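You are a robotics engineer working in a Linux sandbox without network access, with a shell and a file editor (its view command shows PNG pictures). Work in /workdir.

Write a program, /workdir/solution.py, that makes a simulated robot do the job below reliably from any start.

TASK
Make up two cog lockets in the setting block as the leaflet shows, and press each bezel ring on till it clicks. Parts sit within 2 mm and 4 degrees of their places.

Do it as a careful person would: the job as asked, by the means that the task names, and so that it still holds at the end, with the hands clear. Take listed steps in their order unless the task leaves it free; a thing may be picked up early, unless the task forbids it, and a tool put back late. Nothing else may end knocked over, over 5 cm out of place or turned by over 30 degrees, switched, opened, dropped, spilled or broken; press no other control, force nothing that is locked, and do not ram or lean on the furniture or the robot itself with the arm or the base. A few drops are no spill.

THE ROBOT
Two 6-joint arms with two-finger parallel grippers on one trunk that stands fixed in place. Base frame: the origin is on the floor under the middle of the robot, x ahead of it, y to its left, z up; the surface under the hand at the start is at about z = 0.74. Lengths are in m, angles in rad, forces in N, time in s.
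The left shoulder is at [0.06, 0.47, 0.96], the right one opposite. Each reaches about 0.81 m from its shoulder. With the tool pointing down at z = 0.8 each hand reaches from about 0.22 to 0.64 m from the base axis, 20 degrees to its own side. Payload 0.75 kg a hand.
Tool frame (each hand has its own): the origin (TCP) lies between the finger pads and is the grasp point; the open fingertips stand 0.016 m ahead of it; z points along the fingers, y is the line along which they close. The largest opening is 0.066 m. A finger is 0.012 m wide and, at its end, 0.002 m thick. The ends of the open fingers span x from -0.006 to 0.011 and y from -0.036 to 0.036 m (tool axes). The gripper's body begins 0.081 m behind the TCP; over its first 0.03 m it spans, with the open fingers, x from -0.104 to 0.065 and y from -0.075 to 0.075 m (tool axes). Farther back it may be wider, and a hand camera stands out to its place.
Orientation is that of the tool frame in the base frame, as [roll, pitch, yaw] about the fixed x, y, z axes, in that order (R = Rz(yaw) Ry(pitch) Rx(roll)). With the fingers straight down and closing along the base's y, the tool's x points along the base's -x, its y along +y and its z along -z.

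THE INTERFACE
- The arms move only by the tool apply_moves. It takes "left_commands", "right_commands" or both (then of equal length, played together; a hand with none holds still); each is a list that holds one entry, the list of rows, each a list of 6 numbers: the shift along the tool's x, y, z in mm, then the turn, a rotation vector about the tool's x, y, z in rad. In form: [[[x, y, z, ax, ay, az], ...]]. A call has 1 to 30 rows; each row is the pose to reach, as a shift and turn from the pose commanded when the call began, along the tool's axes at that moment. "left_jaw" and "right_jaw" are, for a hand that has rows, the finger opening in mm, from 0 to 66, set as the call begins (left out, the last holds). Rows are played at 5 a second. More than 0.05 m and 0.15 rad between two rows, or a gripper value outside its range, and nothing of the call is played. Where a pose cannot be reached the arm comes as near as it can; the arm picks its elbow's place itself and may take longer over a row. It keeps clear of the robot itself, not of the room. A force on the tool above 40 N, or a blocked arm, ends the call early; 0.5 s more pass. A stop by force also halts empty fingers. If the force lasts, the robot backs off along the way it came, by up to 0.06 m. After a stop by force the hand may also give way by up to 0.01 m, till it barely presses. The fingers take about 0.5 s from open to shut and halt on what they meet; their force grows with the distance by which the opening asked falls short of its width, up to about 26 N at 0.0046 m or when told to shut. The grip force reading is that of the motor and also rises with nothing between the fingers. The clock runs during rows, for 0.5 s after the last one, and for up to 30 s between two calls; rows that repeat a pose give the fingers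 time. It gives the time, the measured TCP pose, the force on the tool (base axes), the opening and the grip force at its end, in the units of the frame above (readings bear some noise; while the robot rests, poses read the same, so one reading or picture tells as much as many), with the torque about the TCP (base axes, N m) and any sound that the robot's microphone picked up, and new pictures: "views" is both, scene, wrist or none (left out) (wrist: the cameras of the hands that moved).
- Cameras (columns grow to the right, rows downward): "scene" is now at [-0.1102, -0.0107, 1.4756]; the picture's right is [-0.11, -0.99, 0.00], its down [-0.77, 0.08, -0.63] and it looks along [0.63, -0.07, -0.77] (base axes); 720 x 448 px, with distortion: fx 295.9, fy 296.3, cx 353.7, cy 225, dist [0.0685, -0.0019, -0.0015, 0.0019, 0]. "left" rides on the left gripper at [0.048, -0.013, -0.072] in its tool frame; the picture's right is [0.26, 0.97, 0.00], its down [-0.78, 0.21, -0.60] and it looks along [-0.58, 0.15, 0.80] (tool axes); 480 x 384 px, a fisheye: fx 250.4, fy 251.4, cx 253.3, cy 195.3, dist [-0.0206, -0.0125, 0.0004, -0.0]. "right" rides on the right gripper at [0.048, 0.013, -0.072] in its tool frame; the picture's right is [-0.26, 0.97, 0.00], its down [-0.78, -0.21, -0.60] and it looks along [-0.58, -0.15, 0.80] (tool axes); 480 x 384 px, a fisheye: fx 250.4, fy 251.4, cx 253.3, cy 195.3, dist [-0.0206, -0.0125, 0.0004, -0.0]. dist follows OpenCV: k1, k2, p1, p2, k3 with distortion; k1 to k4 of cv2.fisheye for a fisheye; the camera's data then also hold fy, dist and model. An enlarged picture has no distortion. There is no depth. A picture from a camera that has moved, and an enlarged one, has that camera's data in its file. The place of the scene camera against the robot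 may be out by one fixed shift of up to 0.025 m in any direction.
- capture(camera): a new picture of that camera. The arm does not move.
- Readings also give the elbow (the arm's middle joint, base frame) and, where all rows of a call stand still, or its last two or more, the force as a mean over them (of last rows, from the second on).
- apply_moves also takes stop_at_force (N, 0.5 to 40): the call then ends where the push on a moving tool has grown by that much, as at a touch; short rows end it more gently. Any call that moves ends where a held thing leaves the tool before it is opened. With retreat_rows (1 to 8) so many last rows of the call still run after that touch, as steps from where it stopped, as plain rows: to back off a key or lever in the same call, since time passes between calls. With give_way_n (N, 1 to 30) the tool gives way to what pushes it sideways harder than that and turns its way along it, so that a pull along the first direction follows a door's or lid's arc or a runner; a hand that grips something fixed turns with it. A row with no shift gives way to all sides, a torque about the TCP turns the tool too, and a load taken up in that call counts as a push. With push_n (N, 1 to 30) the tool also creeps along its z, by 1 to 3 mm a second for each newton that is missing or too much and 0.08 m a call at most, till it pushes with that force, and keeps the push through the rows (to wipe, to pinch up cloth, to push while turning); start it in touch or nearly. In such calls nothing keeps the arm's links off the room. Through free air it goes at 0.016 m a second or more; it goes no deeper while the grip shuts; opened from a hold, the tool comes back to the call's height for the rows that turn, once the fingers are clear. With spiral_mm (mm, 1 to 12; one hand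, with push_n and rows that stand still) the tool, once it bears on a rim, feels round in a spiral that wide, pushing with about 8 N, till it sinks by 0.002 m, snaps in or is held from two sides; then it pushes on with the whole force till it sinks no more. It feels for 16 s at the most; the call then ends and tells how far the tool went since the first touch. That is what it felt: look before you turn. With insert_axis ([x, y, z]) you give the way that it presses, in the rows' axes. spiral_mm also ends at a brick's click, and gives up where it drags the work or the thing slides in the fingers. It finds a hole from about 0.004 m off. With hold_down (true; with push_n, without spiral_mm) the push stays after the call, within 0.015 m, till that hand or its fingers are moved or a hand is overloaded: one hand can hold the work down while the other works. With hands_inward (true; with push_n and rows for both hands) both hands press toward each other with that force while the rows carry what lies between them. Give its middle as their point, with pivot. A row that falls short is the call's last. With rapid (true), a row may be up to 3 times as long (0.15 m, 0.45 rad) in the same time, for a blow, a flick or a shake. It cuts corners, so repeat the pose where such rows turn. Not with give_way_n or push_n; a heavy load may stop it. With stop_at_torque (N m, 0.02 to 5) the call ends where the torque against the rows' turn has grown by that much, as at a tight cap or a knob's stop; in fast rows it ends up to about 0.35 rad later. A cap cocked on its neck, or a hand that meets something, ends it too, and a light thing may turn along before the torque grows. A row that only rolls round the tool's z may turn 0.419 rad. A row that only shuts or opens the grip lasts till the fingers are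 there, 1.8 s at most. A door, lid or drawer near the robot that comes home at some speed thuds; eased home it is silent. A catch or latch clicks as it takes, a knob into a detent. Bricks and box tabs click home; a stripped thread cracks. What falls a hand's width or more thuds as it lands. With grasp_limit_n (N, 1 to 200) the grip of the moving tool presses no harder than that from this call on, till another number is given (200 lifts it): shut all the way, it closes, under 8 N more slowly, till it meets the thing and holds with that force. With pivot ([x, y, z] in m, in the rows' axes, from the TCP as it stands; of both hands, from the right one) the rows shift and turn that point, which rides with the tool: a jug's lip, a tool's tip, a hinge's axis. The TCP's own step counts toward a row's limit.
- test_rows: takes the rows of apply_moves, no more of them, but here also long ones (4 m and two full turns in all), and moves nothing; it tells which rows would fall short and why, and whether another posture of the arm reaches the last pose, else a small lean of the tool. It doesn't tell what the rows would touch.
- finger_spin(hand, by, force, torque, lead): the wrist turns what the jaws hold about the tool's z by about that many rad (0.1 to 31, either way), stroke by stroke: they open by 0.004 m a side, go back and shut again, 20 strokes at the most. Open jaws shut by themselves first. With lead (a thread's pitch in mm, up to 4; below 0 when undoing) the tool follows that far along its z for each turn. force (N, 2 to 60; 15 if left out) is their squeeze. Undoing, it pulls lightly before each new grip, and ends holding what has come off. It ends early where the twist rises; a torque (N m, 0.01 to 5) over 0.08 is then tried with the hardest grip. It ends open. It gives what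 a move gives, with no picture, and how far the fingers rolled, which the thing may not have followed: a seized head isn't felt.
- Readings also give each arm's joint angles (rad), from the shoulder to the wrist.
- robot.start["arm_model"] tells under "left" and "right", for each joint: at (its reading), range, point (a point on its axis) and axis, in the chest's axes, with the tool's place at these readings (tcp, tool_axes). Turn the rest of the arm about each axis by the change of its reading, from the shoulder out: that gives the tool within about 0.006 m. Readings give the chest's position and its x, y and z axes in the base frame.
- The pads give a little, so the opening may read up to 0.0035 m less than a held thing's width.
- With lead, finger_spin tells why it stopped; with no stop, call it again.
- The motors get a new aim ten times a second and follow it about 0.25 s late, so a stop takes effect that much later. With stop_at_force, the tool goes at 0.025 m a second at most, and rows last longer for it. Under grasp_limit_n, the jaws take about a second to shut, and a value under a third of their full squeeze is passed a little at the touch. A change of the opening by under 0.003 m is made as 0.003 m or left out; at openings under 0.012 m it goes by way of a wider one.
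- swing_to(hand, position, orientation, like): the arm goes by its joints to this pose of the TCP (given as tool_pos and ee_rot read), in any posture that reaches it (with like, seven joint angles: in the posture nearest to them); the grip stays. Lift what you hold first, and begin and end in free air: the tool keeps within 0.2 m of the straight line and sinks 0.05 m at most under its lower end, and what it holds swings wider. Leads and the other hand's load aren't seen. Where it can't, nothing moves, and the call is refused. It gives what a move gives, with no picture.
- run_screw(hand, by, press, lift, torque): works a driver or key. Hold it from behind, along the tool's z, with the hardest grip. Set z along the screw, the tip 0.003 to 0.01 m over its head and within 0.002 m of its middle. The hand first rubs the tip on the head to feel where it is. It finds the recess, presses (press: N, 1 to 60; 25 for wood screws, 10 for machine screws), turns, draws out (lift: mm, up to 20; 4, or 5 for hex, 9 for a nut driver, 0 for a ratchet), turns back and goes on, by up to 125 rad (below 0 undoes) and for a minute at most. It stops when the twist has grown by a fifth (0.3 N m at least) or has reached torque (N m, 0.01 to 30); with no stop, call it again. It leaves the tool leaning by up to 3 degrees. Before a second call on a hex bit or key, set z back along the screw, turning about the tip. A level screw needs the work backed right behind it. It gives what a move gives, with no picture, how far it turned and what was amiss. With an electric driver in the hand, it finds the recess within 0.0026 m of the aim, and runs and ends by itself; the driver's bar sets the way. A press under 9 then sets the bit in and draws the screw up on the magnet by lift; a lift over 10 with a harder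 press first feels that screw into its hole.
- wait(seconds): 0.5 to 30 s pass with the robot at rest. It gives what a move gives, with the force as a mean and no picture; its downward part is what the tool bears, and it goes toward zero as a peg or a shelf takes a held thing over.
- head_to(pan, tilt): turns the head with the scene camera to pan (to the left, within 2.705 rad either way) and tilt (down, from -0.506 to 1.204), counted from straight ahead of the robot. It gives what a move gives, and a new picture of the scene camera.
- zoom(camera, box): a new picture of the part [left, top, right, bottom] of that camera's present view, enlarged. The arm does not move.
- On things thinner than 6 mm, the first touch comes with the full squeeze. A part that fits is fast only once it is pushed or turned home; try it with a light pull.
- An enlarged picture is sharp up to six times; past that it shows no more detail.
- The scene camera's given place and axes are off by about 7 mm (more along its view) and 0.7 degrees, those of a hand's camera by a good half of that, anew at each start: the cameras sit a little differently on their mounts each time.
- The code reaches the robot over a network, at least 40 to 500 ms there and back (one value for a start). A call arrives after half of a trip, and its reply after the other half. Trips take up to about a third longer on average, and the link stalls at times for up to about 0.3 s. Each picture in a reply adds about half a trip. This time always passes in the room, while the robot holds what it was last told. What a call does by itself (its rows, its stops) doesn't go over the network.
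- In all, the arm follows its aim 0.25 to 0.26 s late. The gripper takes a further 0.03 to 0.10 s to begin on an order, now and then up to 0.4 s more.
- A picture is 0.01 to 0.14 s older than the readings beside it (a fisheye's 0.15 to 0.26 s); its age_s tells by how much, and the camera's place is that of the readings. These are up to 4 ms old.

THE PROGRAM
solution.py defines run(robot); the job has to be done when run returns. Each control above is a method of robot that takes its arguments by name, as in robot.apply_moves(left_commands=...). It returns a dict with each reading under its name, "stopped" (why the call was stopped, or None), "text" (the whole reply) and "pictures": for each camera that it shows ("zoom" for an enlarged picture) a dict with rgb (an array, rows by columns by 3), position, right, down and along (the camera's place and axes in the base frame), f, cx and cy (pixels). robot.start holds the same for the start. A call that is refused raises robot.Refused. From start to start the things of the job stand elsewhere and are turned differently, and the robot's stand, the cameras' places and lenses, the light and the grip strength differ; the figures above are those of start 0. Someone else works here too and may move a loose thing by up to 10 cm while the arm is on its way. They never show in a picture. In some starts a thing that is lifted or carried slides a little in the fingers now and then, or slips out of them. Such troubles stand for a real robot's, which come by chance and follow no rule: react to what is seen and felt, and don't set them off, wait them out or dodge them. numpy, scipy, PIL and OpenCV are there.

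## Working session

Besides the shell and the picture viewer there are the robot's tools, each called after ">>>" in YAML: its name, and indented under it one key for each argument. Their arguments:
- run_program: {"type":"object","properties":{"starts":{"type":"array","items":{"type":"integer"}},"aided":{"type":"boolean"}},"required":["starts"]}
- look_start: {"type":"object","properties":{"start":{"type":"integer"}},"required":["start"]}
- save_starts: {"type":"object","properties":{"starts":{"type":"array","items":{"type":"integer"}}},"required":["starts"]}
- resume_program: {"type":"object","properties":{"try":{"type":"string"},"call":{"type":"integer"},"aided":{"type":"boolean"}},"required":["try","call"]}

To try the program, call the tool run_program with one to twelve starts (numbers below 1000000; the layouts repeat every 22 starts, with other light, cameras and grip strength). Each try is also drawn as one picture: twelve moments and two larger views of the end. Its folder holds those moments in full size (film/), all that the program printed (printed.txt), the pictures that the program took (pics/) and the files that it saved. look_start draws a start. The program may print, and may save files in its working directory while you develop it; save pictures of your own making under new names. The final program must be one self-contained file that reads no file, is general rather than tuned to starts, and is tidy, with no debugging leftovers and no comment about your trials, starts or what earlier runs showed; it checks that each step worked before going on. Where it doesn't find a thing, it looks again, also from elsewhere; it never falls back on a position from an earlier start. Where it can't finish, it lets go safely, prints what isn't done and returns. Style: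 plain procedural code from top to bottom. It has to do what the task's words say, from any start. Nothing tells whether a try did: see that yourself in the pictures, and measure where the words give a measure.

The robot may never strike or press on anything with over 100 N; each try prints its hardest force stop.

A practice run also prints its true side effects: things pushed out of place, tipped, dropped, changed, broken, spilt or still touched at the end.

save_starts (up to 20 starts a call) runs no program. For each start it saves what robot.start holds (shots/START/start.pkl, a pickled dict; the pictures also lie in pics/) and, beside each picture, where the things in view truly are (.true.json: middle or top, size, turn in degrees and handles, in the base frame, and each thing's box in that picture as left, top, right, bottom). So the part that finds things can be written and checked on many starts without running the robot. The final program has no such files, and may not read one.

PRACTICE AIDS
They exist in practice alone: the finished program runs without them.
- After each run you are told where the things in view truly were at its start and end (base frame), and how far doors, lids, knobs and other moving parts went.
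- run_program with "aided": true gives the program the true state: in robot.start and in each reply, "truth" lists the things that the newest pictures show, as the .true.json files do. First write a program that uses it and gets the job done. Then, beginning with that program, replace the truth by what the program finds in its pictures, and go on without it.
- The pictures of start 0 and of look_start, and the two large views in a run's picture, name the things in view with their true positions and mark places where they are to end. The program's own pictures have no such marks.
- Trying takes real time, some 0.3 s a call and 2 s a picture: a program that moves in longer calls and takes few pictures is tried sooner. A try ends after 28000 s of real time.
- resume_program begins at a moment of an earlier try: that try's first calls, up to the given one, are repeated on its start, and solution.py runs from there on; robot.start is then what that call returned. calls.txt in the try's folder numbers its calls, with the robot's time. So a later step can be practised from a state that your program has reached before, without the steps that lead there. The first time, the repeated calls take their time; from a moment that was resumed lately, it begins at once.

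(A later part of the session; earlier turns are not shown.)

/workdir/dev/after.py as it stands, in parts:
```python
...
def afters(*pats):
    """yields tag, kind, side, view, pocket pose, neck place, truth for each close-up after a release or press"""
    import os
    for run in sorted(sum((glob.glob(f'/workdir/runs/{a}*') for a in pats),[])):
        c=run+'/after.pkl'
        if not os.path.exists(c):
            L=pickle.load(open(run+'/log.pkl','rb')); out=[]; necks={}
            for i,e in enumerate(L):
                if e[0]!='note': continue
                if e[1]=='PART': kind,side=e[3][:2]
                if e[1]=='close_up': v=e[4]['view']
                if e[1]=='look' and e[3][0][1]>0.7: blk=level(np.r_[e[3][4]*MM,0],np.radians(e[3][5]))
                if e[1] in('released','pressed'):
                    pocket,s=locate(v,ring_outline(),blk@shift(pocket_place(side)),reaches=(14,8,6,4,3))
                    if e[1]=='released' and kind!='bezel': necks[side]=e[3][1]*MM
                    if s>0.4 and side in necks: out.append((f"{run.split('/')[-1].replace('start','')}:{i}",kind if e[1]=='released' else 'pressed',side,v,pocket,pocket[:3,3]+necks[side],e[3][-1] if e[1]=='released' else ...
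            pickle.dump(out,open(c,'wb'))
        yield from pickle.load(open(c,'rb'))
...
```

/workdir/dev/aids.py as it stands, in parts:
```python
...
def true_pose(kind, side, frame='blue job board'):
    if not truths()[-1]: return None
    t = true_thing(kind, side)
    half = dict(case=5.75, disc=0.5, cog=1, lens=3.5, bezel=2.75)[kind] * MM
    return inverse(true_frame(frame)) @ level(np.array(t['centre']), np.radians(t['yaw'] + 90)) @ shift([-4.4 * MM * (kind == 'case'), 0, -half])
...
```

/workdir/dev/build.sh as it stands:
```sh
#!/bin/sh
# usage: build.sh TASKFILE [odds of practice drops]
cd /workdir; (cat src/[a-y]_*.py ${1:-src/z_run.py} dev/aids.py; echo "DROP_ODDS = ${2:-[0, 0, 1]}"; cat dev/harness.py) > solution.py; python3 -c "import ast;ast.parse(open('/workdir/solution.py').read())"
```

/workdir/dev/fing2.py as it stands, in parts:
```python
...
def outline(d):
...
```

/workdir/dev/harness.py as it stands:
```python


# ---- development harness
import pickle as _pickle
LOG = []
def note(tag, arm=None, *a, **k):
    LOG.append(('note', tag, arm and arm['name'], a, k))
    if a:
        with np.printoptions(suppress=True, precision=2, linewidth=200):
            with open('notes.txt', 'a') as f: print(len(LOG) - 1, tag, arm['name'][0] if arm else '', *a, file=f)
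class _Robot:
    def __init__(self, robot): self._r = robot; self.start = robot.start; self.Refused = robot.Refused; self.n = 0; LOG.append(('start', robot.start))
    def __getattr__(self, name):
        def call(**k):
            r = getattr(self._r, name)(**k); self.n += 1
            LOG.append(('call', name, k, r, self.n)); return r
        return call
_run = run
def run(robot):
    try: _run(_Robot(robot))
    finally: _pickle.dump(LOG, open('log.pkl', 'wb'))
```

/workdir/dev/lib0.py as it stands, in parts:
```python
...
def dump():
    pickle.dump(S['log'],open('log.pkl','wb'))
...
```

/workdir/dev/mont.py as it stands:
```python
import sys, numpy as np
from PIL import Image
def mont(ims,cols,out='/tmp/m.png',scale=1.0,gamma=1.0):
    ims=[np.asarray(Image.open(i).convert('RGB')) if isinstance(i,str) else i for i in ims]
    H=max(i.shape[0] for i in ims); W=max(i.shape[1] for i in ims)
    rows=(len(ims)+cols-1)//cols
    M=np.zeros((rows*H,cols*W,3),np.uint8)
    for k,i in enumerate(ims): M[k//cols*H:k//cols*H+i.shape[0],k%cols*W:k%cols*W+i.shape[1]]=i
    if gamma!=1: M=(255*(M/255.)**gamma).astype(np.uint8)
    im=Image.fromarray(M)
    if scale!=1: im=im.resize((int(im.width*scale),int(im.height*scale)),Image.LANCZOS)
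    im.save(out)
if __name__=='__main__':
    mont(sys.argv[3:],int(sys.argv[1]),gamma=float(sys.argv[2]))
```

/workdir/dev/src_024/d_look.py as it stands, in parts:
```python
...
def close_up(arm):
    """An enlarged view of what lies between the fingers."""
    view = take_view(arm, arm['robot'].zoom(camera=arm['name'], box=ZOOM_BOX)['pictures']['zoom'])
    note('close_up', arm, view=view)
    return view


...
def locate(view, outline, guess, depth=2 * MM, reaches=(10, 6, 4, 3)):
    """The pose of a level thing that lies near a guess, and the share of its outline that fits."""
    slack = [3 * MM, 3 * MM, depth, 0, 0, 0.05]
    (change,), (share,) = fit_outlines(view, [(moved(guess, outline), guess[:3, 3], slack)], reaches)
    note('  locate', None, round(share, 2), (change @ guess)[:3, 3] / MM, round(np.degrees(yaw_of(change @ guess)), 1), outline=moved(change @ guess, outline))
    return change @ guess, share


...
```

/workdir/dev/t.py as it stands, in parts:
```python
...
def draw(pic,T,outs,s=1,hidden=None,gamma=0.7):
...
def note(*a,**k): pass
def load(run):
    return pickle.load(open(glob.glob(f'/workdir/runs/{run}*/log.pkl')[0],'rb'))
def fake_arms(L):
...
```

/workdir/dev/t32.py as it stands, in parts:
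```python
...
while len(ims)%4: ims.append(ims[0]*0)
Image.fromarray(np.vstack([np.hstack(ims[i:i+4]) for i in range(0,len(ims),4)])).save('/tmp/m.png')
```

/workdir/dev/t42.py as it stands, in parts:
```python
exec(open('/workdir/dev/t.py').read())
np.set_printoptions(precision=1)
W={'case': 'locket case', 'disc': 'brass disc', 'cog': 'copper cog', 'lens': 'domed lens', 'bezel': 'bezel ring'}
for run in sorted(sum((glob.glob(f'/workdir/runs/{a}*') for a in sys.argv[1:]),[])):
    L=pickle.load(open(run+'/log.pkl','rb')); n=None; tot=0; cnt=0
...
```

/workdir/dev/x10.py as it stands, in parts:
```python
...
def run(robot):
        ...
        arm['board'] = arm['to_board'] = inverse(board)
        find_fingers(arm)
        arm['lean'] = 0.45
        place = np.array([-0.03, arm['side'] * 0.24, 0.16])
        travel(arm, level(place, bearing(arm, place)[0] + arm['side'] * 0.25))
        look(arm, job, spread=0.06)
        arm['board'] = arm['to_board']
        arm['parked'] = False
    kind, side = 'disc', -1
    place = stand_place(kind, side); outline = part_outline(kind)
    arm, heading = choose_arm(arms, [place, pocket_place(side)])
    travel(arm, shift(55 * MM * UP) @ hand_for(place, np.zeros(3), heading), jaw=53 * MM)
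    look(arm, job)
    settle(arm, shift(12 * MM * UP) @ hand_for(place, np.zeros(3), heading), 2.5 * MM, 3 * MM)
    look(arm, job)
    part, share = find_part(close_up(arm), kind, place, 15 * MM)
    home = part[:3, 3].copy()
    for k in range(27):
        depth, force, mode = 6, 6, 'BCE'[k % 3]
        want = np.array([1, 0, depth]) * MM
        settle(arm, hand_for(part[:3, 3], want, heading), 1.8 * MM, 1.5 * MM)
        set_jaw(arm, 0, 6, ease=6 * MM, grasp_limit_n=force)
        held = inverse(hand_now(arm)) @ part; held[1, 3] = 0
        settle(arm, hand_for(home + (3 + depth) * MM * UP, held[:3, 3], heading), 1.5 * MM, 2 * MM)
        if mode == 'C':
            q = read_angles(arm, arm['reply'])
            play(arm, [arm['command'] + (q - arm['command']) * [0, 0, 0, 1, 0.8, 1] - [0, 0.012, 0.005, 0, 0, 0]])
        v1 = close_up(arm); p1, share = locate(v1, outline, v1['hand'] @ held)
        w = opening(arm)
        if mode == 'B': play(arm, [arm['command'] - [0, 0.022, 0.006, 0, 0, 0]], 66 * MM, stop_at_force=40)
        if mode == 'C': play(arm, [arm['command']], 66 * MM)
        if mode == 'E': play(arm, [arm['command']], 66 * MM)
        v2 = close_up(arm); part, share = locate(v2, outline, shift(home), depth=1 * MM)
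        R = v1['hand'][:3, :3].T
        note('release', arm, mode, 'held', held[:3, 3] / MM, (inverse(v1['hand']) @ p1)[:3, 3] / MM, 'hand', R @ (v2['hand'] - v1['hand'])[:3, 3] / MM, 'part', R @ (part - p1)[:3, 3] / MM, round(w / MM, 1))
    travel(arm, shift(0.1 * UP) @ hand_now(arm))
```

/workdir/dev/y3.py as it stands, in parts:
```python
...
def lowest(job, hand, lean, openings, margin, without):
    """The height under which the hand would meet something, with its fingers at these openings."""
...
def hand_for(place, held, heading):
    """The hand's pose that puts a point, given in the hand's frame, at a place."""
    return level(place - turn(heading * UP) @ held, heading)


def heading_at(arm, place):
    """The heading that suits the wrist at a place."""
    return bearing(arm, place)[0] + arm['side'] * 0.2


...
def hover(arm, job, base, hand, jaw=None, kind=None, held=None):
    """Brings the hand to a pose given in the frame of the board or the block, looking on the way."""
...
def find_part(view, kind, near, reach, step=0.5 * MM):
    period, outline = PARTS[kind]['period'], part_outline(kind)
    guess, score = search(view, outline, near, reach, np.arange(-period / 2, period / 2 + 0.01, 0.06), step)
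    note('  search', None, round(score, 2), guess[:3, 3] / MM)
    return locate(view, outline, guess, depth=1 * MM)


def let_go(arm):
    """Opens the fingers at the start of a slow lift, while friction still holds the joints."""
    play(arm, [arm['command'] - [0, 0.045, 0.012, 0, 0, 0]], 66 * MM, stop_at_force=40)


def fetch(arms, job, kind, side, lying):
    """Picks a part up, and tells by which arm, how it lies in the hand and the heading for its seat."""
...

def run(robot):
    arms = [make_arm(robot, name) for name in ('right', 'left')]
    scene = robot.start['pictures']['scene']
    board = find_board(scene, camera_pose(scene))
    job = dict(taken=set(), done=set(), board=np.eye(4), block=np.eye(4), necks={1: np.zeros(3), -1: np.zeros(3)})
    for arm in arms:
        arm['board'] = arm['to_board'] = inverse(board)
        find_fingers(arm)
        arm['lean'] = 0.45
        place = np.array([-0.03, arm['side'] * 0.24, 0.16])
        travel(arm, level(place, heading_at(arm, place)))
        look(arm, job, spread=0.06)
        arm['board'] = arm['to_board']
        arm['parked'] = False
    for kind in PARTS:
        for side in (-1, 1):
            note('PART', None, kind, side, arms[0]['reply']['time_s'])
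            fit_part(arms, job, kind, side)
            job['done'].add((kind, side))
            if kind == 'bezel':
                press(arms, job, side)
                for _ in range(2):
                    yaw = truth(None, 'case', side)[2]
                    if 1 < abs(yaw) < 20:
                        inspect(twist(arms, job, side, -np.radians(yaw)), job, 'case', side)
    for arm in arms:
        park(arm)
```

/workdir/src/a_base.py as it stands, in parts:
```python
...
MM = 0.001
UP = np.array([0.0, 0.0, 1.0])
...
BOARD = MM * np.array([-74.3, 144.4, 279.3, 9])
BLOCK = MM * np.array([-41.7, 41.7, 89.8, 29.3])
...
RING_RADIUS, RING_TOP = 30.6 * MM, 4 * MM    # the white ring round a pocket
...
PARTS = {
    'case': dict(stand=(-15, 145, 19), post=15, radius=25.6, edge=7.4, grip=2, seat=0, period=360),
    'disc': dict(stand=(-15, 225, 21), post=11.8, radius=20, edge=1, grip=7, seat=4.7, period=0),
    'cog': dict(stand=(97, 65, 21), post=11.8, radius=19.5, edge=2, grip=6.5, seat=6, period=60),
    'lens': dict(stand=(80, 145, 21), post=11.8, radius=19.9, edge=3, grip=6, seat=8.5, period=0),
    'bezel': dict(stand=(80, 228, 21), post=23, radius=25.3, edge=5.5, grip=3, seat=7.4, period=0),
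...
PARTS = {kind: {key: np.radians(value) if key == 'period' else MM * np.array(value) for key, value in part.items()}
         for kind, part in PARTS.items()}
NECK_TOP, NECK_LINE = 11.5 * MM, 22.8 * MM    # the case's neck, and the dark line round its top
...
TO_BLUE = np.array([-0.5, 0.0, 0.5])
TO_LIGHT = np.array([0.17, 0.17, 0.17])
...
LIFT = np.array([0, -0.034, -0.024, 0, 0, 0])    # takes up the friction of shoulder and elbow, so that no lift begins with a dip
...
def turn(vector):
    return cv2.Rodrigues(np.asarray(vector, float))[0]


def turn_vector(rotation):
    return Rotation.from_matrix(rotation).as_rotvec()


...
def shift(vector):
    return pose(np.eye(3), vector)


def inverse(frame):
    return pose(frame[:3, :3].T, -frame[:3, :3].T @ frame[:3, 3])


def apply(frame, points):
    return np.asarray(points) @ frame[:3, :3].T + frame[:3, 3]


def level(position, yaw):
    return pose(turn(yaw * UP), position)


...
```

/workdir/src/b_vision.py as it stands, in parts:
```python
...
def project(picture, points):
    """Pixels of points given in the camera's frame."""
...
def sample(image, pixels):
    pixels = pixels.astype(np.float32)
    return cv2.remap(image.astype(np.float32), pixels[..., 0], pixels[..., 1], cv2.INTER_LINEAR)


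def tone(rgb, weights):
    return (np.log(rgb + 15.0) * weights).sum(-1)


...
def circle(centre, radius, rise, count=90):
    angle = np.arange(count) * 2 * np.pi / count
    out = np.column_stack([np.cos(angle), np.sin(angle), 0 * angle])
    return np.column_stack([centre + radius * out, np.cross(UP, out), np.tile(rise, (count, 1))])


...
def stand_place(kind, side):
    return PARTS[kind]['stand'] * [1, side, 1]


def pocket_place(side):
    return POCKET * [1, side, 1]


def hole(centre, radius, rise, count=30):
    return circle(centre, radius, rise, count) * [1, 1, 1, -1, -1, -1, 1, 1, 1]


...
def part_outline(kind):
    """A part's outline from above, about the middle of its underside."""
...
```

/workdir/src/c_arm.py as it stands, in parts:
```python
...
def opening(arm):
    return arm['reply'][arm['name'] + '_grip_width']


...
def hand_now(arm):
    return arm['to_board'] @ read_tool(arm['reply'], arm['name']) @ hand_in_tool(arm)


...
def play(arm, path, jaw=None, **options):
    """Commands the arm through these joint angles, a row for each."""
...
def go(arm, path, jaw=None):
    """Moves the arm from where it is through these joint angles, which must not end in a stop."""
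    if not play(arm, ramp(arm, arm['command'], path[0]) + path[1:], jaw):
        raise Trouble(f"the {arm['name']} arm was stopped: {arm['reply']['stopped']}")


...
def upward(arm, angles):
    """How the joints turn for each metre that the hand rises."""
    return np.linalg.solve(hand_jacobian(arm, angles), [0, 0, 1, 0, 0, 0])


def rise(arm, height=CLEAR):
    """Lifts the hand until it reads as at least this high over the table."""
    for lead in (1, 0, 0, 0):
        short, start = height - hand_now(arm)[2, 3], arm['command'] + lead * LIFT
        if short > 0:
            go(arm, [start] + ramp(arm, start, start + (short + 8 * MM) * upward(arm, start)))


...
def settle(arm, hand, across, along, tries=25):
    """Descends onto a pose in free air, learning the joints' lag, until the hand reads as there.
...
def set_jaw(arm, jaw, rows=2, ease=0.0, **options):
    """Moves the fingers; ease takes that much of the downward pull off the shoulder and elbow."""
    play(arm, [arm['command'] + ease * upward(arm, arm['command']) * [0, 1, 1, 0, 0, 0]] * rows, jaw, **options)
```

```bash
cd /workdir; python3 - <<'E'
s=open('dev/y3.py').read()
head=s[:s.index('def run(robot):')]
run=s[s.index('def run(robot):'):s.index("    for kind in PARTS:\n        for side in (-1, 1):\n            note('PART'")]
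open('dev/x12.py','w').write(head+run+'''    kind, side = 'disc', -1
    arm, held, heading = fetch(arms, job, kind, side, level(stand_place(kind, side), 0))
    spot = np.array([0.035, -0.18, 0.009])
    heading = heading_at(arm, spot)
    hover(arm, job, 'board', level(spot + 20 * MM * UP, heading), None, kind, held)
    settle(arm, level(spot + 3 * MM * UP, heading), 2 * MM, 1.5 * MM)
    let_go(arm)
    for lean, depth, force, dx in [(0.35, 5, 6, 1), (0.35, 12, 6, 1), (0.35, 12, 2, 1), (0.35, 12, 25, 1), (0.15, 5, 6, 2), (0.15, 12, 6, 2), (0.15, 12, 25, 2), (0.02, 5, 6, 4), (0.02, 12, 6, 4), (0.02, 12, 25, 4), (0.02, 20, 25, 4), (0.55, 5, 6, 0), (0.55, 12, 6, 0), (0.55, 12, 25, 0), (0.35, 20, 12, 0), (0.35, 20, 12, 2)]:
        try:
            rise(arm)
            arm['lean'] = lean
            place = true_pose(kind, side)[:3, 3] * [1, 1, 0] + 9 * MM * UP
            hover(arm, job, 'board', level(place + 25 * MM * UP, heading), 50 * MM)
            found, share = find_part(close_up(arm), kind, place, 8 * MM)
            hand = hand_for(found[:3, 3], np.array([dx * MM, 0, 0]), heading); hand[2, 3] = 11 * MM
            settle(arm, hand, 0.7 * MM, 1 * MM)
            go(arm, [arm['command'] - d * MM * upward(arm, arm['command']) for d in range(1, depth + 1)])
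            set_jaw(arm, 0, 8, grasp_limit_n=force)
            view = close_up(arm)
            f2, share = locate(view, part_outline(kind), found)
            note('try', arm, lean, depth, force, dx, 'found z', round(found[2, 3] / MM, 1), 'hand z', round(hand_now(arm)[2, 3] / MM, 1), (inverse(view['hand']) @ f2)[:3, 3] / MM, np.degrees(turn_vector(hand[:3, :3].T @ hand_now(arm)[:3, :3])), round(opening(arm) / MM, 1), arm['reply']['right_mean force'])
            start = arm['command']; out = []
            for k in range(1, 9):
                ok = play(arm, [start + LIFT * min(k, 6) / 6 + (depth - 3) * MM * upward(arm, start) * min(k, 3) / 3 + max(0, k - 6) * 4 * MM * upward(arm, start)] * 2)
                out.append((round(hand_now(arm)[2, 3] / MM, 1), round(opening(arm) / MM, 1), round(true_pose(kind, side)[2, 3] / MM + 0.5)))
                if not ok: break
            note('   lift', arm, *[tuple(map(float, o)) for o in out])
            settle(arm, level(spot + 4 * MM * UP, heading), 3 * MM, 2 * MM) if opening(arm) > 35 * MM and ok else None
            let_go(arm)
        except Trouble as t:
            note('TROUBLE', arm, str(t)[:80]); set_jaw(arm, 66 * MM)
''')
E
sh dev/build.sh dev/x12.py
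```

```text
(no output)
```

>>> run_program:
  starts: [44,45]
  aided: true

```text
start 44: the program ran to its end; ended at 684 s after 343 calls; force stops 11, the hardest at 48 N; side effects: locket board is still touched; picture: runs/027_start44/film.png
truly, at the start (base frame, m): locket case middle [0.471, 0.045, 0.765], turned -90.0 degrees; finished brass disc middle [0.467, 0.125, 0.761], turned -90.0 degrees; copper cog middle [0.579, -0.035, 0.762], turned -90.0 degrees; domed lens middle [0.562, 0.045, 0.765], turned -90.0 degrees; locket case middle [0.471, -0.245, 0.765], turned -90.0 degrees; finished brass disc middle [0.467, -0.325, 0.761], turned -90.0 degrees; copper cog middle [0.579, -0.165, 0.762], turned -90.0 degrees; domed lens middle [0.562, -0.245, 0.765], turned -90.0 degrees; bezel ring middle [0.562, 0.128, 0.764], turned -90.0 degrees; bezel ring middle [0.562, -0.328, 0.764], turned -90.0 degrees; setting block middle [0.482, -0.1, 0.762], turned -90.0 degrees; blue job board middle [0.517, -0.1, 0.752], turned -90.0 degrees; locket leaflet middle [0.768, -0.165, 0.873], turned -95.0 degrees
truly, at the end (base frame, m): locket case middle [0.481, 0.063, 0.765], turned -89.0 degrees; finished brass disc middle [0.475, 0.144, 0.761], turned -89.0 degrees; copper cog middle [0.59, -0.015, 0.762], turned -89.0 degrees; domed lens middle [0.571, 0.065, 0.765], turned -89.0 degrees; locket case middle [0.449, -0.206, 0.755], turned -58.0 degrees; finished brass disc middle [0.503, -0.261, 0.749], turned -97.0 degrees; copper cog middle [0.594, -0.144, 0.762], turned -89.0 degrees; domed lens middle [0.579, -0.225, 0.765], turned -89.0 degrees; bezel ring middle [0.569, 0.147, 0.764], turned -89.0 degrees; bezel ring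 middle [0.581, -0.309, 0.764], turned -89.0 degrees; setting block middle [0.495, -0.082, 0.762], turned -89.0 degrees; blue job board middle [0.53, -0.083, 0.752], turned -89.0 degrees; locket leaflet middle [0.768, -0.165, 0.873], turned -95.0 degrees; wax tin middle [0.462, -0.71, 0.748], turned -90.0 degrees
truly, parts that move: teal mailer left inner wall turns from 90 (shut) to 0 (open) degrees: -0 at the start, -0 to -0 on the way, -0 at the end; teal mailer left wall top turns from 90 (shut) to 0 (open) degrees: -0 at the start, -0 to -0 on the way, -0 at the end

start 45: the program ran to its end; ended at 864 s after 402 calls; force stops 11, the hardest at 41 N; side effects: locket board is still touched; picture: runs/027_start45/film.png
truly, at the start (base frame, m): locket case middle [0.471, 0.045, 0.765], turned -90.0 degrees; finished brass disc middle [0.467, 0.125, 0.761], turned -90.0 degrees; copper cog middle [0.579, -0.035, 0.762], turned -90.0 degrees; domed lens middle [0.562, 0.045, 0.765], turned -90.0 degrees; locket case middle [0.471, -0.245, 0.765], turned -90.0 degrees; finished brass disc middle [0.467, -0.325, 0.761], turned -90.0 degrees; copper cog middle [0.579, -0.165, 0.762], turned -90.0 degrees; domed lens middle [0.562, -0.245, 0.765], turned -90.0 degrees; bezel ring middle [0.562, 0.128, 0.764], turned -90.0 degrees; bezel ring middle [0.562, -0.328, 0.764], turned -90.0 degrees; setting block middle [0.482, -0.1, 0.762], turned -90.0 degrees; blue job board middle [0.517, -0.1, 0.752], turned -90.0 degrees
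truly, at the end (base frame, m): locket case middle [0.452, 0.042, 0.765], turned -97.0 degrees; finished brass disc middle [0.457, 0.119, 0.761], turned -97.0 degrees; copper cog middle [0.549, -0.05, 0.762], turned -97.0 degrees; domed lens middle [0.541, 0.031, 0.765], turned -97.0 degrees; locket case middle [0.385, -0.233, 0.762], turned -98.0 degrees; finished brass disc middle [0.411, -0.292, 0.749], turned -123.0 degrees; copper cog middle [0.534, -0.179, 0.762], turned -96.0 degrees; domed lens middle [0.509, -0.256, 0.765], turned -97.0 degrees; bezel ring middle [0.551, 0.115, 0.764], turned -97.0 degrees; bezel ring middle [0.497, -0.337, 0.764], turned -96.0 degrees; setting block middle [0.445, -0.102, 0.762], turned -97.0 degrees; blue job board middle [0.479, -0.106, 0.752], turned -97.0 degrees; pendant box middle [0.372, -0.71, 0.749], turned -86.0 degrees; wax tin middle [0.462, -0.71, 0.748], turned -90.0 degrees; locket leaflet middle [0.796, -0.109, 0.873], turned -87.0 degrees
truly, parts that move: teal mailer left inner wall turns from 90 (shut) to 0 (open) degrees: -0 at the start, -0 to -0 on the way, -0 at the end; teal mailer left wall top turns from 90 (shut) to 0 (open) degrees: -0 at the start, -0 to -0 on the way, -0 at the end
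```

```bash
cd /workdir; for r in runs/027*; do echo $r; grep -E "try|lift |TROUBLE" $r/notes.txt; done
```

```text
runs/027_start44
81 try r 0.35 5 6 1 found z 9.7 hand z 10.6 [-0.6  -0.03 -0.56] [ 0.26 -0.68  0.14] 39.2 [-5.47, -2.39, 9.79]
85    lift r (10.7, 39.2, 9.0) (10.9, 39.2, 9.0) (11.4, 27.7, 9.0)
114 try r 0.35 12 6 1 found z 9.2 hand z 10.2 [-8.76  6.04 -0.71] [ 0.24 -1.69 -0.9 ] 0.0 [-4.72, -3.83, 14.79]
123    lift r (10.2, 0.0, 9.0) (10.0, 0.0, 9.0) (10.0, 0.0, 9.0) (10.2, 0.0, 9.0) (12.0, 0.0, 9.0) (15.4, 0.0, 9.0) (20.2, 0.0, 9.0) (24.3, 0.0, 9.0)
192 try r 0.35 12 2 1 found z 9.3 hand z 9.6 [-0.55 -1.83 -0.49] [ 0.44 -1.06 -0.19] 47.0 [-15.29, -5.36, 32.7]
199    lift r (9.7, 46.4, 9.0) (9.7, 46.4, 9.0) (9.9, 42.8, 9.0) (10.0, 39.4, 9.0) (10.2, 39.2, 9.0) (11.2, 25.2, 9.0)
222 try r 0.35 12 25 1 found z 9.0 hand z 10.0 [-6.91 -2.02 -0.74] [ 0.14 -1.88 -0.18] 0.0 [-3.9, -1.94, 15.91]
231    lift r (10.1, 0.0, 9.0) (9.9, 0.0, 9.0) (9.9, 0.0, 9.0) (10.4, 0.0, 9.0) (13.1, 0.0, 9.0) (16.2, 0.0, 9.0) (21.0, 0.0, 9.0) (24.9, 0.0, 9.0)
300 try r 0.15 5 6 2 found z 9.0 hand z 9.6 [-2.01  1.13 -0.72] [ 1.76 -0.42  0.43] 18.9 [-3.74, -5.39, 19.09]
309    lift r (9.6, 18.7, 9.0) (9.7, 18.2, 9.0) (10.1, 0.0, 9.0) (10.1, 0.0, 9.0) (10.5, 0.0, 9.0) (11.0, 0.0, 9.0) (10.9, 0.0, 9.0) (14.9, 0.0, 9.0)
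336 TROUBLE r the right arm was stopped: stopped in row 7 (right hand): the force on the tool 
367 TROUBLE r the right arm was stopped: stopped in row 10 (right hand): the force on the tool
398 TROUBLE r the right arm was stopped: stopped in row 6 (right hand): the force on the tool 
427 TROUBLE r the right arm was stopped: stopped in row 10 (right hand): the force on the tool
454 TROUBLE r the right arm was stopped: stopped in row 10 (right hand): the force on the tool
487 TROUBLE r the right arm was stopped: stopped in row 8 (right hand): the force on the tool 
556 TROUBLE r the right arm was stopped: stopped in row 11 (right hand): the force on the tool
563 TROUBLE r the right arm was stopped: stopped in row 16 (right hand): the force on the tool
572 TROUBLE r the right arm was stopped: stopped in row 2 (right hand): the force on the tool 
601 TROUBLE r the right arm was stopped: stopped in row 10 (right hand): the force on the tool
628 TROUBLE r the right arm was stopped: stopped in row 10 (right hand): the force on the tool
runs/027_start45
77 try r 0.35 5 6 1 found z 9.0 hand z 9.3 [-1.36 -0.08 -0.36] [-0.36 -0.63 -0.3 ] 39.3 [-5.28, -1.98, 7.25]
80    lift r (9.5, 39.3, 9.0) (12.1, 22.3, 9.0)
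121 try r 0.35 12 6 1 found z 8.9 hand z 8.7 [-7.62  1.97  0.5 ] [ 0.   -1.72 -0.4 ] 0.0 [-2.3, -1.67, 11.81]
130    lift r (8.9, 0.0, 9.0) (9.0, 0.0, 9.0) (9.5, 0.0, 9.0) (10.4, 0.0, 9.0) (13.3, 0.0, 9.0) (17.0, 0.0, 9.0) (21.5, 0.0, 9.0) (26.6, 0.0, 9.0)
199 try r 0.35 12 2 1 found z 8.9 hand z 8.5 [-5.22 -0.86 -0.14] [ 0.06 -1.23  0.1 ] 43.3 [-7.05, -2.94, 17.32]
208    lift r (8.7, 36.7, 9.0) (9.2, 20.9, 9.0) (9.0, 0.5, 9.0) (9.2, 0.5, 9.0) (11.2, 0.5, 9.0) (13.7, 0.5, 9.0) (17.9, 0.5, 9.0) (23.3, 0.5, 9.0)
277 try r 0.35 12 25 1 found z 8.8 hand z 8.1 [-8.33  5.83  0.88] [ 0.25 -1.65 -0.64] 0.0 [-4.08, -3.27, 19.01]
286    lift r (8.4, 0.0, 9.0) (8.8, 0.0, 9.0) (9.0, 0.0, 9.0) (9.5, 0.0, 9.0) (11.0, 0.0, 9.0) (13.8, 0.0, 9.0) (18.8, 0.0, 9.0) (22.6, 0.0, 9.0)
309 TROUBLE r the right arm was stopped: stopped in row 10 (right hand): the force on the tool
342 TROUBLE r the right arm was stopped: stopped in row 9 (right hand): the force on the tool 
379 TROUBLE r the right arm was stopped: stopped in row 12 (right hand): the force on the tool
404 TROUBLE r the right arm was stopped: stopped in row 9 (right hand): the force on the tool 
429 TROUBLE r the right arm was stopped: stopped in row 8 (right hand): the force on the tool 
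454 TROUBLE r the right arm was stopped: stopped in row 10 (right hand): the force on the tool
479 TROUBLE r the right arm was stopped: stopped in row 8 (right hand): the force on the tool 
535 TROUBLE r the right arm was stopped: stopped in row 11 (right hand): the force on the tool
582 TROUBLE r the right arm was stopped: stopped in row 6 (right hand): the force on the tool 
651 try r 0.55 12 25 0 found z 8.7 hand z 6.9 [-8.7   5.37  2.07] [-0.09 -1.81 -1.04] 0.0 [-4.03, -4.92, 15.4]
660    lift r (7.2, 0.0, 9.0) (7.6, 0.0, 9.0) (9.4, 0.0, 9.0) (10.8, 0.0, 9.0) (13.9, 0.0, 9.0) (17.5, 0.0, 9.0) (21.1, 0.0, 9.0) (25.4, 0.0, 9.0)
709 TROUBLE r the right arm was stopped: stopped in row 11 (right hand): the force on the tool
748 TROUBLE r the right arm was stopped: stopped in row 7 (right hand): the force on the tool 
```

```bash
cd /workdir; cat > dev/loose.py <<'E'
exec(open('/workdir/dev/t.py').read())
from PIL import Image
def looses(*pats):
    """first survey/loose pictures after each trouble"""
    import os
    for run in sorted(sum((glob.glob(f'/workdir/runs/{a}*') for a in pats),[])):
        c=run+'/loose.pkl'
        if not os.path.exists(c):
            L=pickle.load(open(run+'/log.pkl','rb')); out=[]; cur=None
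            for i,e in enumerate(L):
                if e[0]!='note': continue
                if e[1]=='PART': kind,side=e[3][:2]
                if e[1]=='close_up': v=e[4]['view']
                if e[1]=='TROUBLE': cur=dict(tag=f"{run.split('/')[-1].replace('start','')}:{i}",kind=kind,side=side,surveys=[]); out.append(cur)
                if cur is None: continue
                if e[1]=='inspect' and 'seat' not in cur: cur.update(seat=v,pocket=e[4]['pocket'],neck=e[4]['neck'])
                if e[1]=='survey': cur['surveys'].append(e[4]['view']); cur.update(truth=e[4]['truth'],job=e[4]['job'],tr=e[3][2])
                if e[1]=='loose' and 'near' not in cur: cur.update(near=v,truth2=e[4]['truth'])
                if e[1]=='PART': cur=None
            pickle.dump([o for o in out if 'tr' in o],open(c,'wb'))
        yield from pickle.load(open(c,'rb'))
def save(ims,n=6,f='/tmp/m.png'):
    ims=list(ims)
    while len(ims)%n: ims.append(ims[0]*0)
    Image.fromarray(np.vstack([np.hstack(ims[i:i+n]) for i in range(0,len(ims),n)])).save(f)
def label(im,t):
    im=np.ascontiguousarray(im); cv2.putText(im,t,(3,14),0,0.45,(255,255,0),1,cv2.LINE_AA); return im
E
python3 - <<'E'
exec(open('/workdir/dev/loose.py').read())
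D=[d for d in looses('026') if 'near' in d]
seen=set(); ims=[]
for d in D:
    key=(d['tag'][:6],d['kind'],d['side'],d['tr'][3]>3)
    if key in seen: continue
    seen.add(key)
    im=draw(d['near']['picture'],d['near']['camera'],[],s=0.62)
    ims.append(label(im,f"{d['tag'][4:]} {d['kind']} tilt {d['tr'][3]}"))
print(len(D),len(ims)); save(ims,6)
E
```

```text
58 31
```

View /tmp/m.png

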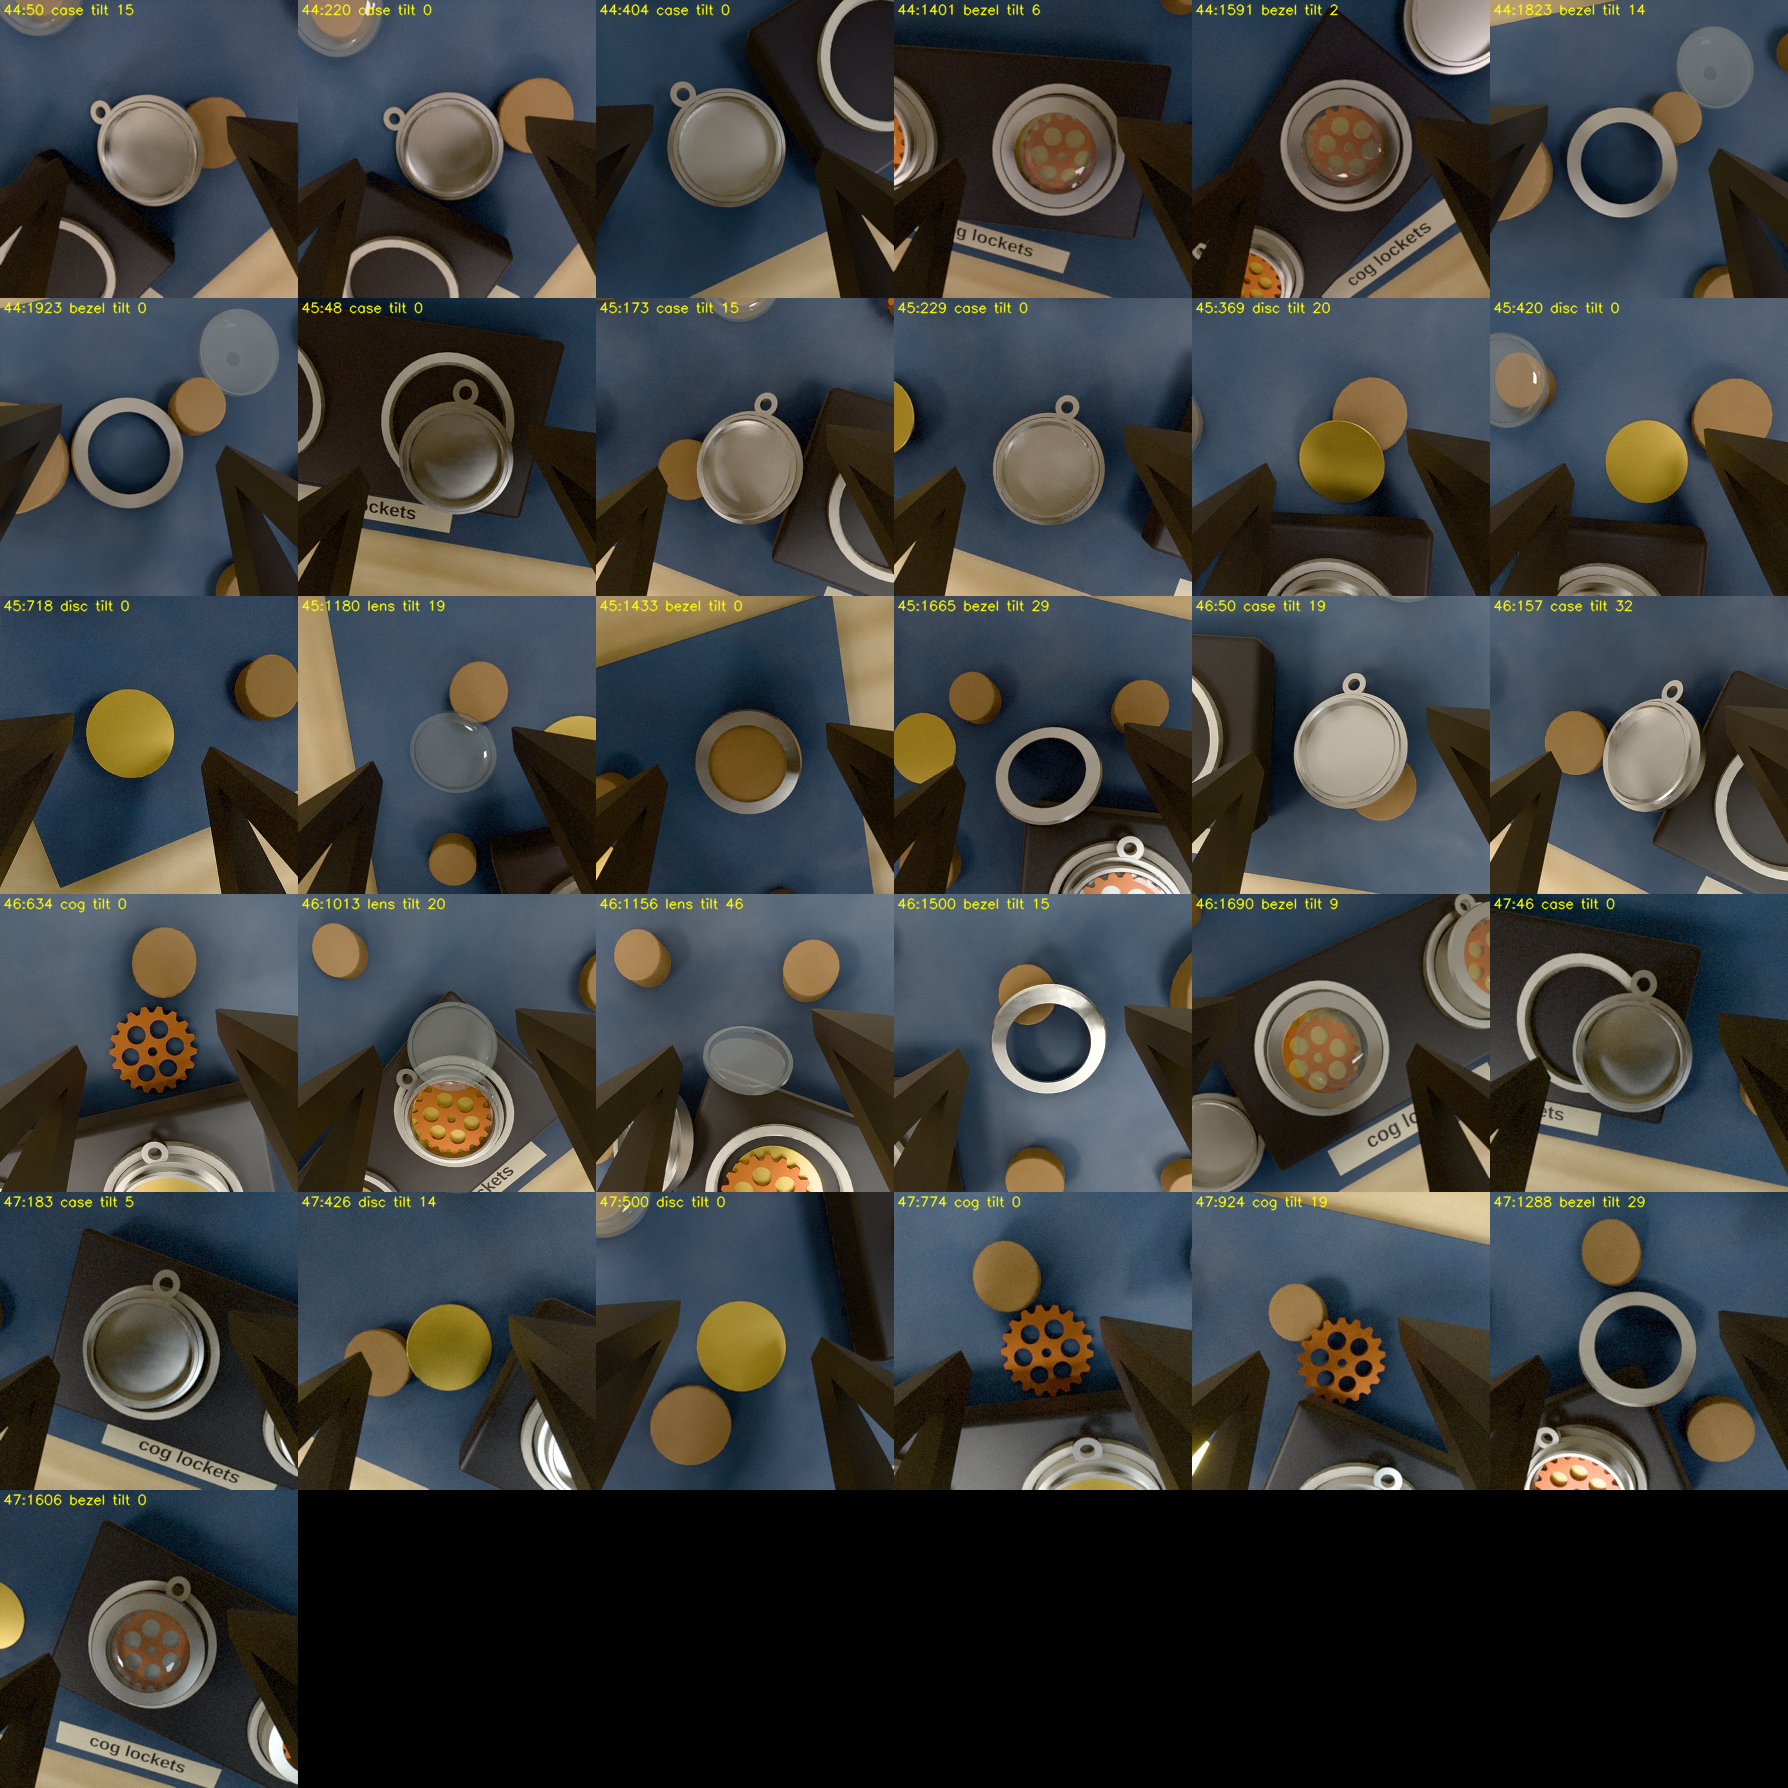

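```bash
cd /workdir; cat > dev/seekv.py <<'E'
def height_map(job, without):
    """The heights of all that is known on the table, on a grid of 1 mm about the board's origin."""
    x, y = MM * (np.indices((801, 1001)) - np.array([400, 500])[:, None, None])
    heights = np.zeros(x.shape)
    for frame, (near, far, half, top) in ((np.eye(4), BOARD), (job['block'], BLOCK)):
        ahead, aside, _ = apply(inverse(frame), np.dstack([x, y, 0 * x])).transpose(2, 0, 1)
        heights[(ahead > near) & (ahead < far) & (np.abs(aside) < half)] = top
    rounds = []
    for side in (1, -1):
        pocket = apply(job['block'], pocket_place(side))
        rounds += [(pocket + RING_TOP * UP, RING_RADIUS), (pocket, 26 * MM)]
        for kind, part in PARTS.items():
            rounds.append((stand_place(kind, side) + 4 * MM * UP * (kind == 'bezel'), part['post']))
            if (kind, side) in job['done']:
                rounds.append((pocket + (part['seat'] + part['edge']) * UP, part['radius']))
                if kind == 'case':
                    rounds += [(pocket + NECK_TOP * UP, NECK_LINE), (pocket + PARTS['disc']['seat'] * UP, 20.5 * MM)]
            elif (kind, side) not in job['taken'] | {without}:
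                rounds.append((stand_place(kind, side) + part['edge'] * UP, part['radius']))
    for top, radius in rounds:
        heights[np.hypot(x - top[0], y - top[1]) < radius] = top[2]
    return heights


def height_at(heights, points):
    cells = np.clip(np.round(points[..., :2] / MM).astype(int) + [400, 500], 0, [800, 1000])
    return heights[cells[..., 0], cells[..., 1]]


def grid(centre, reach, step):
    steps = np.arange(-reach, reach + step / 2, step)
    return centre + np.array([(x, y, 0) for x in steps for y in steps if np.hypot(x, y) <= reach])


def resting_poses(heights, radius, places):
    """For each place, how a round part with its middle over it lies lowest."""
    underside = np.vstack([circle(0, share * radius, UP, 32)[:, :3] for share in (0.5, 0.75, 0.97)])
    poses = np.tile(shift(UP), (len(places), 1, 1))
    for lean in [np.zeros(3)] + [axis for tilt in np.arange(0.08, 0.85, 0.08) for axis in circle(0, tilt, UP, 24)[:, :3]]:
        points = underside @ turn(lean).T
        height = (height_at(heights, places[:, None] + points) - points[:, 2]).max(1)
        lower = height < poses[:, 2, 3] - 0.02 * MM
        poses[lower, :3, :3], poses[lower, :2, 3], poses[lower, 2, 3] = turn(lean), places[lower, :2], height[lower]
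    return poses


def edge_scores(view, outline, poses, blur):
    """How well an outline lies on the picture's edges at each of these poses."""
    picture = view['picture']
    slopes = np.dstack(np.gradient(cv2.GaussianBlur(tone(picture['rgb'], outline[0, 6:]), (0, 0), 1.2))[::-1])
    slopes *= ~view['hidden'][..., None] / (np.linalg.norm(slopes, axis=2, keepdims=True) + 0.01)
    frames = inverse(view['camera']) @ poses
    pixels, ahead = (project(picture, (points @ frames[:, :3, :3].transpose(0, 2, 1) + frames[:, None, :3, 3]).reshape(-1, 3)).reshape(len(poses), -1, 2)
                     for points in (outline[:, :3], outline[:, :3] + 1e-4 * outline[:, 3:6]))
    normals = (ahead - pixels)[..., ::-1] * [-1, 1] / np.linalg.norm(ahead - pixels, axis=2, keepdims=True)
    return (sample(cv2.GaussianBlur(slopes, (0, 0), blur), pixels) * normals).sum(2).mean(1)


def round_outline(kind):
    part, rise = PARTS[kind], TO_BLUE - TO_LIGHT
    rim = circle(part['edge'] * UP, part['radius'] - 1.2 * MM * (kind == 'cog'), rise, 48)
    return np.vstack([rim, hole(part['edge'] * UP, 18.5 * MM, rise)]) if kind == 'bezel' else rim
E
cat > dev/t43.py <<'E'
exec(open('/workdir/dev/loose.py').read()); exec(open('/workdir/dev/seekv.py').read())
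from multiprocessing import Pool
np.set_printoptions(precision=1)
def one(d):
    kind,side,job=d['kind'],d['side'],d['job']; t0=time.time()
    H=height_map(job,(kind,side)); places=grid(np.array([0.035,side*0.14,0]),0.2,3*MM); places=places[np.abs(places[:,0]-0.035)<0.15]
    known=[stand_place(k,s) for k in PARTS for s in(1,-1) if (k,s)!=(kind,side) and ((k,s) not in job['taken'] or k=='bezel')]+[apply(job['block'],pocket_place(-side))]
    places=places[np.min(np.linalg.norm((places[:,None]-known)[...,:2],axis=2),1)>8*MM]
    P=resting_poses(H,PARTS[kind]['radius'],places)
    S=np.array([edge_scores(v,round_outline(kind),P,1.5) for v in d['surveys']]); s=S.max(0)
    dist=np.linalg.norm((places-d['truth'][:3,3])[:,:2],axis=1); b=s.argmax(); near=np.where(dist<9*MM,s,-1).argmax(); other=np.where(dist>=12*MM,s,-1).argmax()
    return f"{d['tag'][4:]:8s}{kind:6s}{d['tr'][3]:4d} {'ok ' if dist[b]<9*MM else 'BAD'} {s[near]:.2f} {(P[near,:3,3]-d['truth'][:3,3])/MM} tilt {np.degrees(np.arccos(P[near,2,2])):.0f} other {s[other]:.2f} {P[other,:3,3]/MM} {time.time()-t0:.0f}s"
seen=set(); D=[]
for d in looses(*sys.argv[1:]):
    key=(d['tag'][:6],d['kind'],d['side'],tuple(np.round(d['truth'][:2,3]/0.012)))
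    if key not in seen and np.hypot(*d['tr'][1][:2])>8: seen.add(key); D.append(d)
cv2.setNumThreads(1)
with Pool(4) as p:
    for r in p.map(one,D): print(r)
E
nproc; time python3 dev/t43.py 026
```

```text
2
44:50   case    15 BAD 0.53 [1.4 2.2 0.7] tilt 14 other 0.79 [  78.  -220.    26.5] 19s
44:220  case     0 BAD 0.65 [ 0.4  0.9 -0.3] tilt 0 other 0.79 [  78.  -220.    26.5] 18s
44:404  case     0 ok  0.64 [ 0.7  1.1 -0.3] tilt 0 other 0.54 [ 78.  219.   26.5] 18s
44:1323 lens   180 ok  0.77 [ 1.  -0.1 -0.5] tilt 0 other 0.71 [-3.  60.  41.8] 19s
44:1823 bezel   14 ok  0.79 [-2.  -1.   0.2] tilt 14 other 0.29 [-3.  75.  42.5] 19s
44:2019 bezel    0 ok  0.76 [ 2.1  0.5 -0.3] tilt 0 other 0.27 [ 3.  72.  42.5] 18s
44:2123 bezel    0 ok  0.51 [-3.6 -0.3 -0.3] tilt 0 other 0.28 [ 12.  -21.   43.9] 19s
45:48   case     0 BAD 0.46 [-0.6 -0.9  0.7] tilt 0 other 0.69 [  78.  -220.    26.5] 18s
45:173  case    15 BAD 0.55 [-2.6 -5.9 -4.8] tilt 28 other 0.66 [ 78.  219.   26.5] 18s
45:229  case     0 BAD 0.58 [-1.6  1.8 -1.3] tilt 18 other 0.67 [ 78.  219.   26.5] 18s
45:369  disc    20 BAD 0.51 [-1.   0.   0.5] tilt 18 other 0.67 [  81.  -220.    26.5] 19s
45:420  disc     0 BAD 0.69 [-0.3  1.5  0.5] tilt 0 other 0.71 [  84.  -220.    26.5] 18s
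45:518  disc     0 ok  0.84 [-0.8  0.5  0.5] tilt 0 other 0.71 [  84.  -220.    26.5] 18s
45:629  disc     0 ok  0.82 [-0.1  0.6  0.5] tilt 0 other 0.70 [  84.  -220.    26.5] 18s
45:718  disc     0 ok  0.93 [ 1.7 -1.3  0.5] tilt 0 other 0.58 [ 72.  231.   26.5] 19s
45:774  disc     0 ok  0.92 [-0.9 -1.5  0.5] tilt 0 other 0.56 [ 72.  225.   26.5] 18s
45:832  disc     0 ok  0.94 [-0.  -1.3  0.5] tilt 0 other 0.57 [ 72.  225.   26.5] 18s
45:1180 lens    19 BAD 0.64 [-0.5 -2.7 -0.2] tilt 18 other 0.89 [  39. -112.    9.] 18s
45:1381 bezel    0 BAD 0.26 [-1.   4.8  3.7] tilt 0 other 0.29 [ 6.  32.  42.5] 18s
45:1487 bezel    1 ok  0.43 [-1.2  1.5 -0.3] tilt 0 other 0.27 [ 24.  -55.   42.5] 19s
45:1665 bezel   29 ok  0.83 [-1.3 -0.7  0.5] tilt 28 other 0.22 [87.  63.  18.5] 19s
46:50   case    19 BAD 0.47 [-0.6  1.3  1.2] tilt 14 other 0.48 [  78.  -220.    26.5] 18s
46:157  case    32 ok  0.65 [-0.6 -2.8 -0.1] tilt 28 other 0.64 [ 78.  219.   26.5] 18s
46:634  cog      0 BAD 0.78 [ 1.  0. -0.] tilt 0 other 0.83 [ 3.  35.  42.5] 19s
46:1013 lens    20 BAD 0.33 [-1.   2.  -0.4] tilt 23 other 0.74 [  6.  -49.   42.5] 19s
46:1156 lens    46 BAD 0.69 [-5.   4.   1.8] tilt 46 other 0.74 [ 0.  48.  41.6] 20s
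46:1244 lens    40 BAD 0.70 [-4.   0.   0.2] tilt 37 other 0.75 [ 0.  36.  41.8] 19s
46:1500 bezel   15 ok  0.77 [ 0. -1.  2.] tilt 18 other 0.33 [-3.  20.  42.5] 19s
47:46   case     0 ok  0.78 [0.4 0.1 0.7] tilt 0 other 0.57 [  78.  -220.    26.5] 19s
47:426  disc    14 ok  0.85 [ 1.   0.  -4.5] tilt 0 other 0.64 [ 72.  225.   26.5] 19s
47:500  disc     0 ok  0.87 [ 1.  -1.   0.5] tilt 0 other 0.79 [96. 75. 23.] 19s
47:679  disc     0 ok  0.92 [1.  1.  0.5] tilt 0 other 0.65 [ 81.  219.   26.5] 20s
47:774  cog      0 ok  0.81 [ 0.  1. -0.] tilt 0 other 0.79 [  3.  -73.   36.7] 19s
47:924  cog     19 BAD 0.81 [-1.   1.   0.3] tilt 18 other 0.84 [  3. 105.   9.] 19s
47:982  cog     24 BAD 0.81 [-1.   1.  -0.6] tilt 23 other 0.84 [  3. 108.   9.] 20s
47:1155 lens   180 BAD 0.08 [-7.   5.   4.7] tilt 14 other 0.69 [21.   2.  42.5] 19s
47:1288 bezel   29 ok  0.80 [-3.   1.   2.8] tilt 32 other 0.25 [ -3.  -76.   42.5] 10s
47:1341 bezel   30 ok  0.87 [-1.   0.   1.8] tilt 32 other 0.29 [ -3.  -79.   42.5] 9s
47:1394 bezel   19 ok  0.39 [4.  0.  3.2] tilt 0 other 0.25 [ -3.  -82.   42.5] 9s
real	3m16.381s
user	5m25.877s
sys	0m36.384s
```

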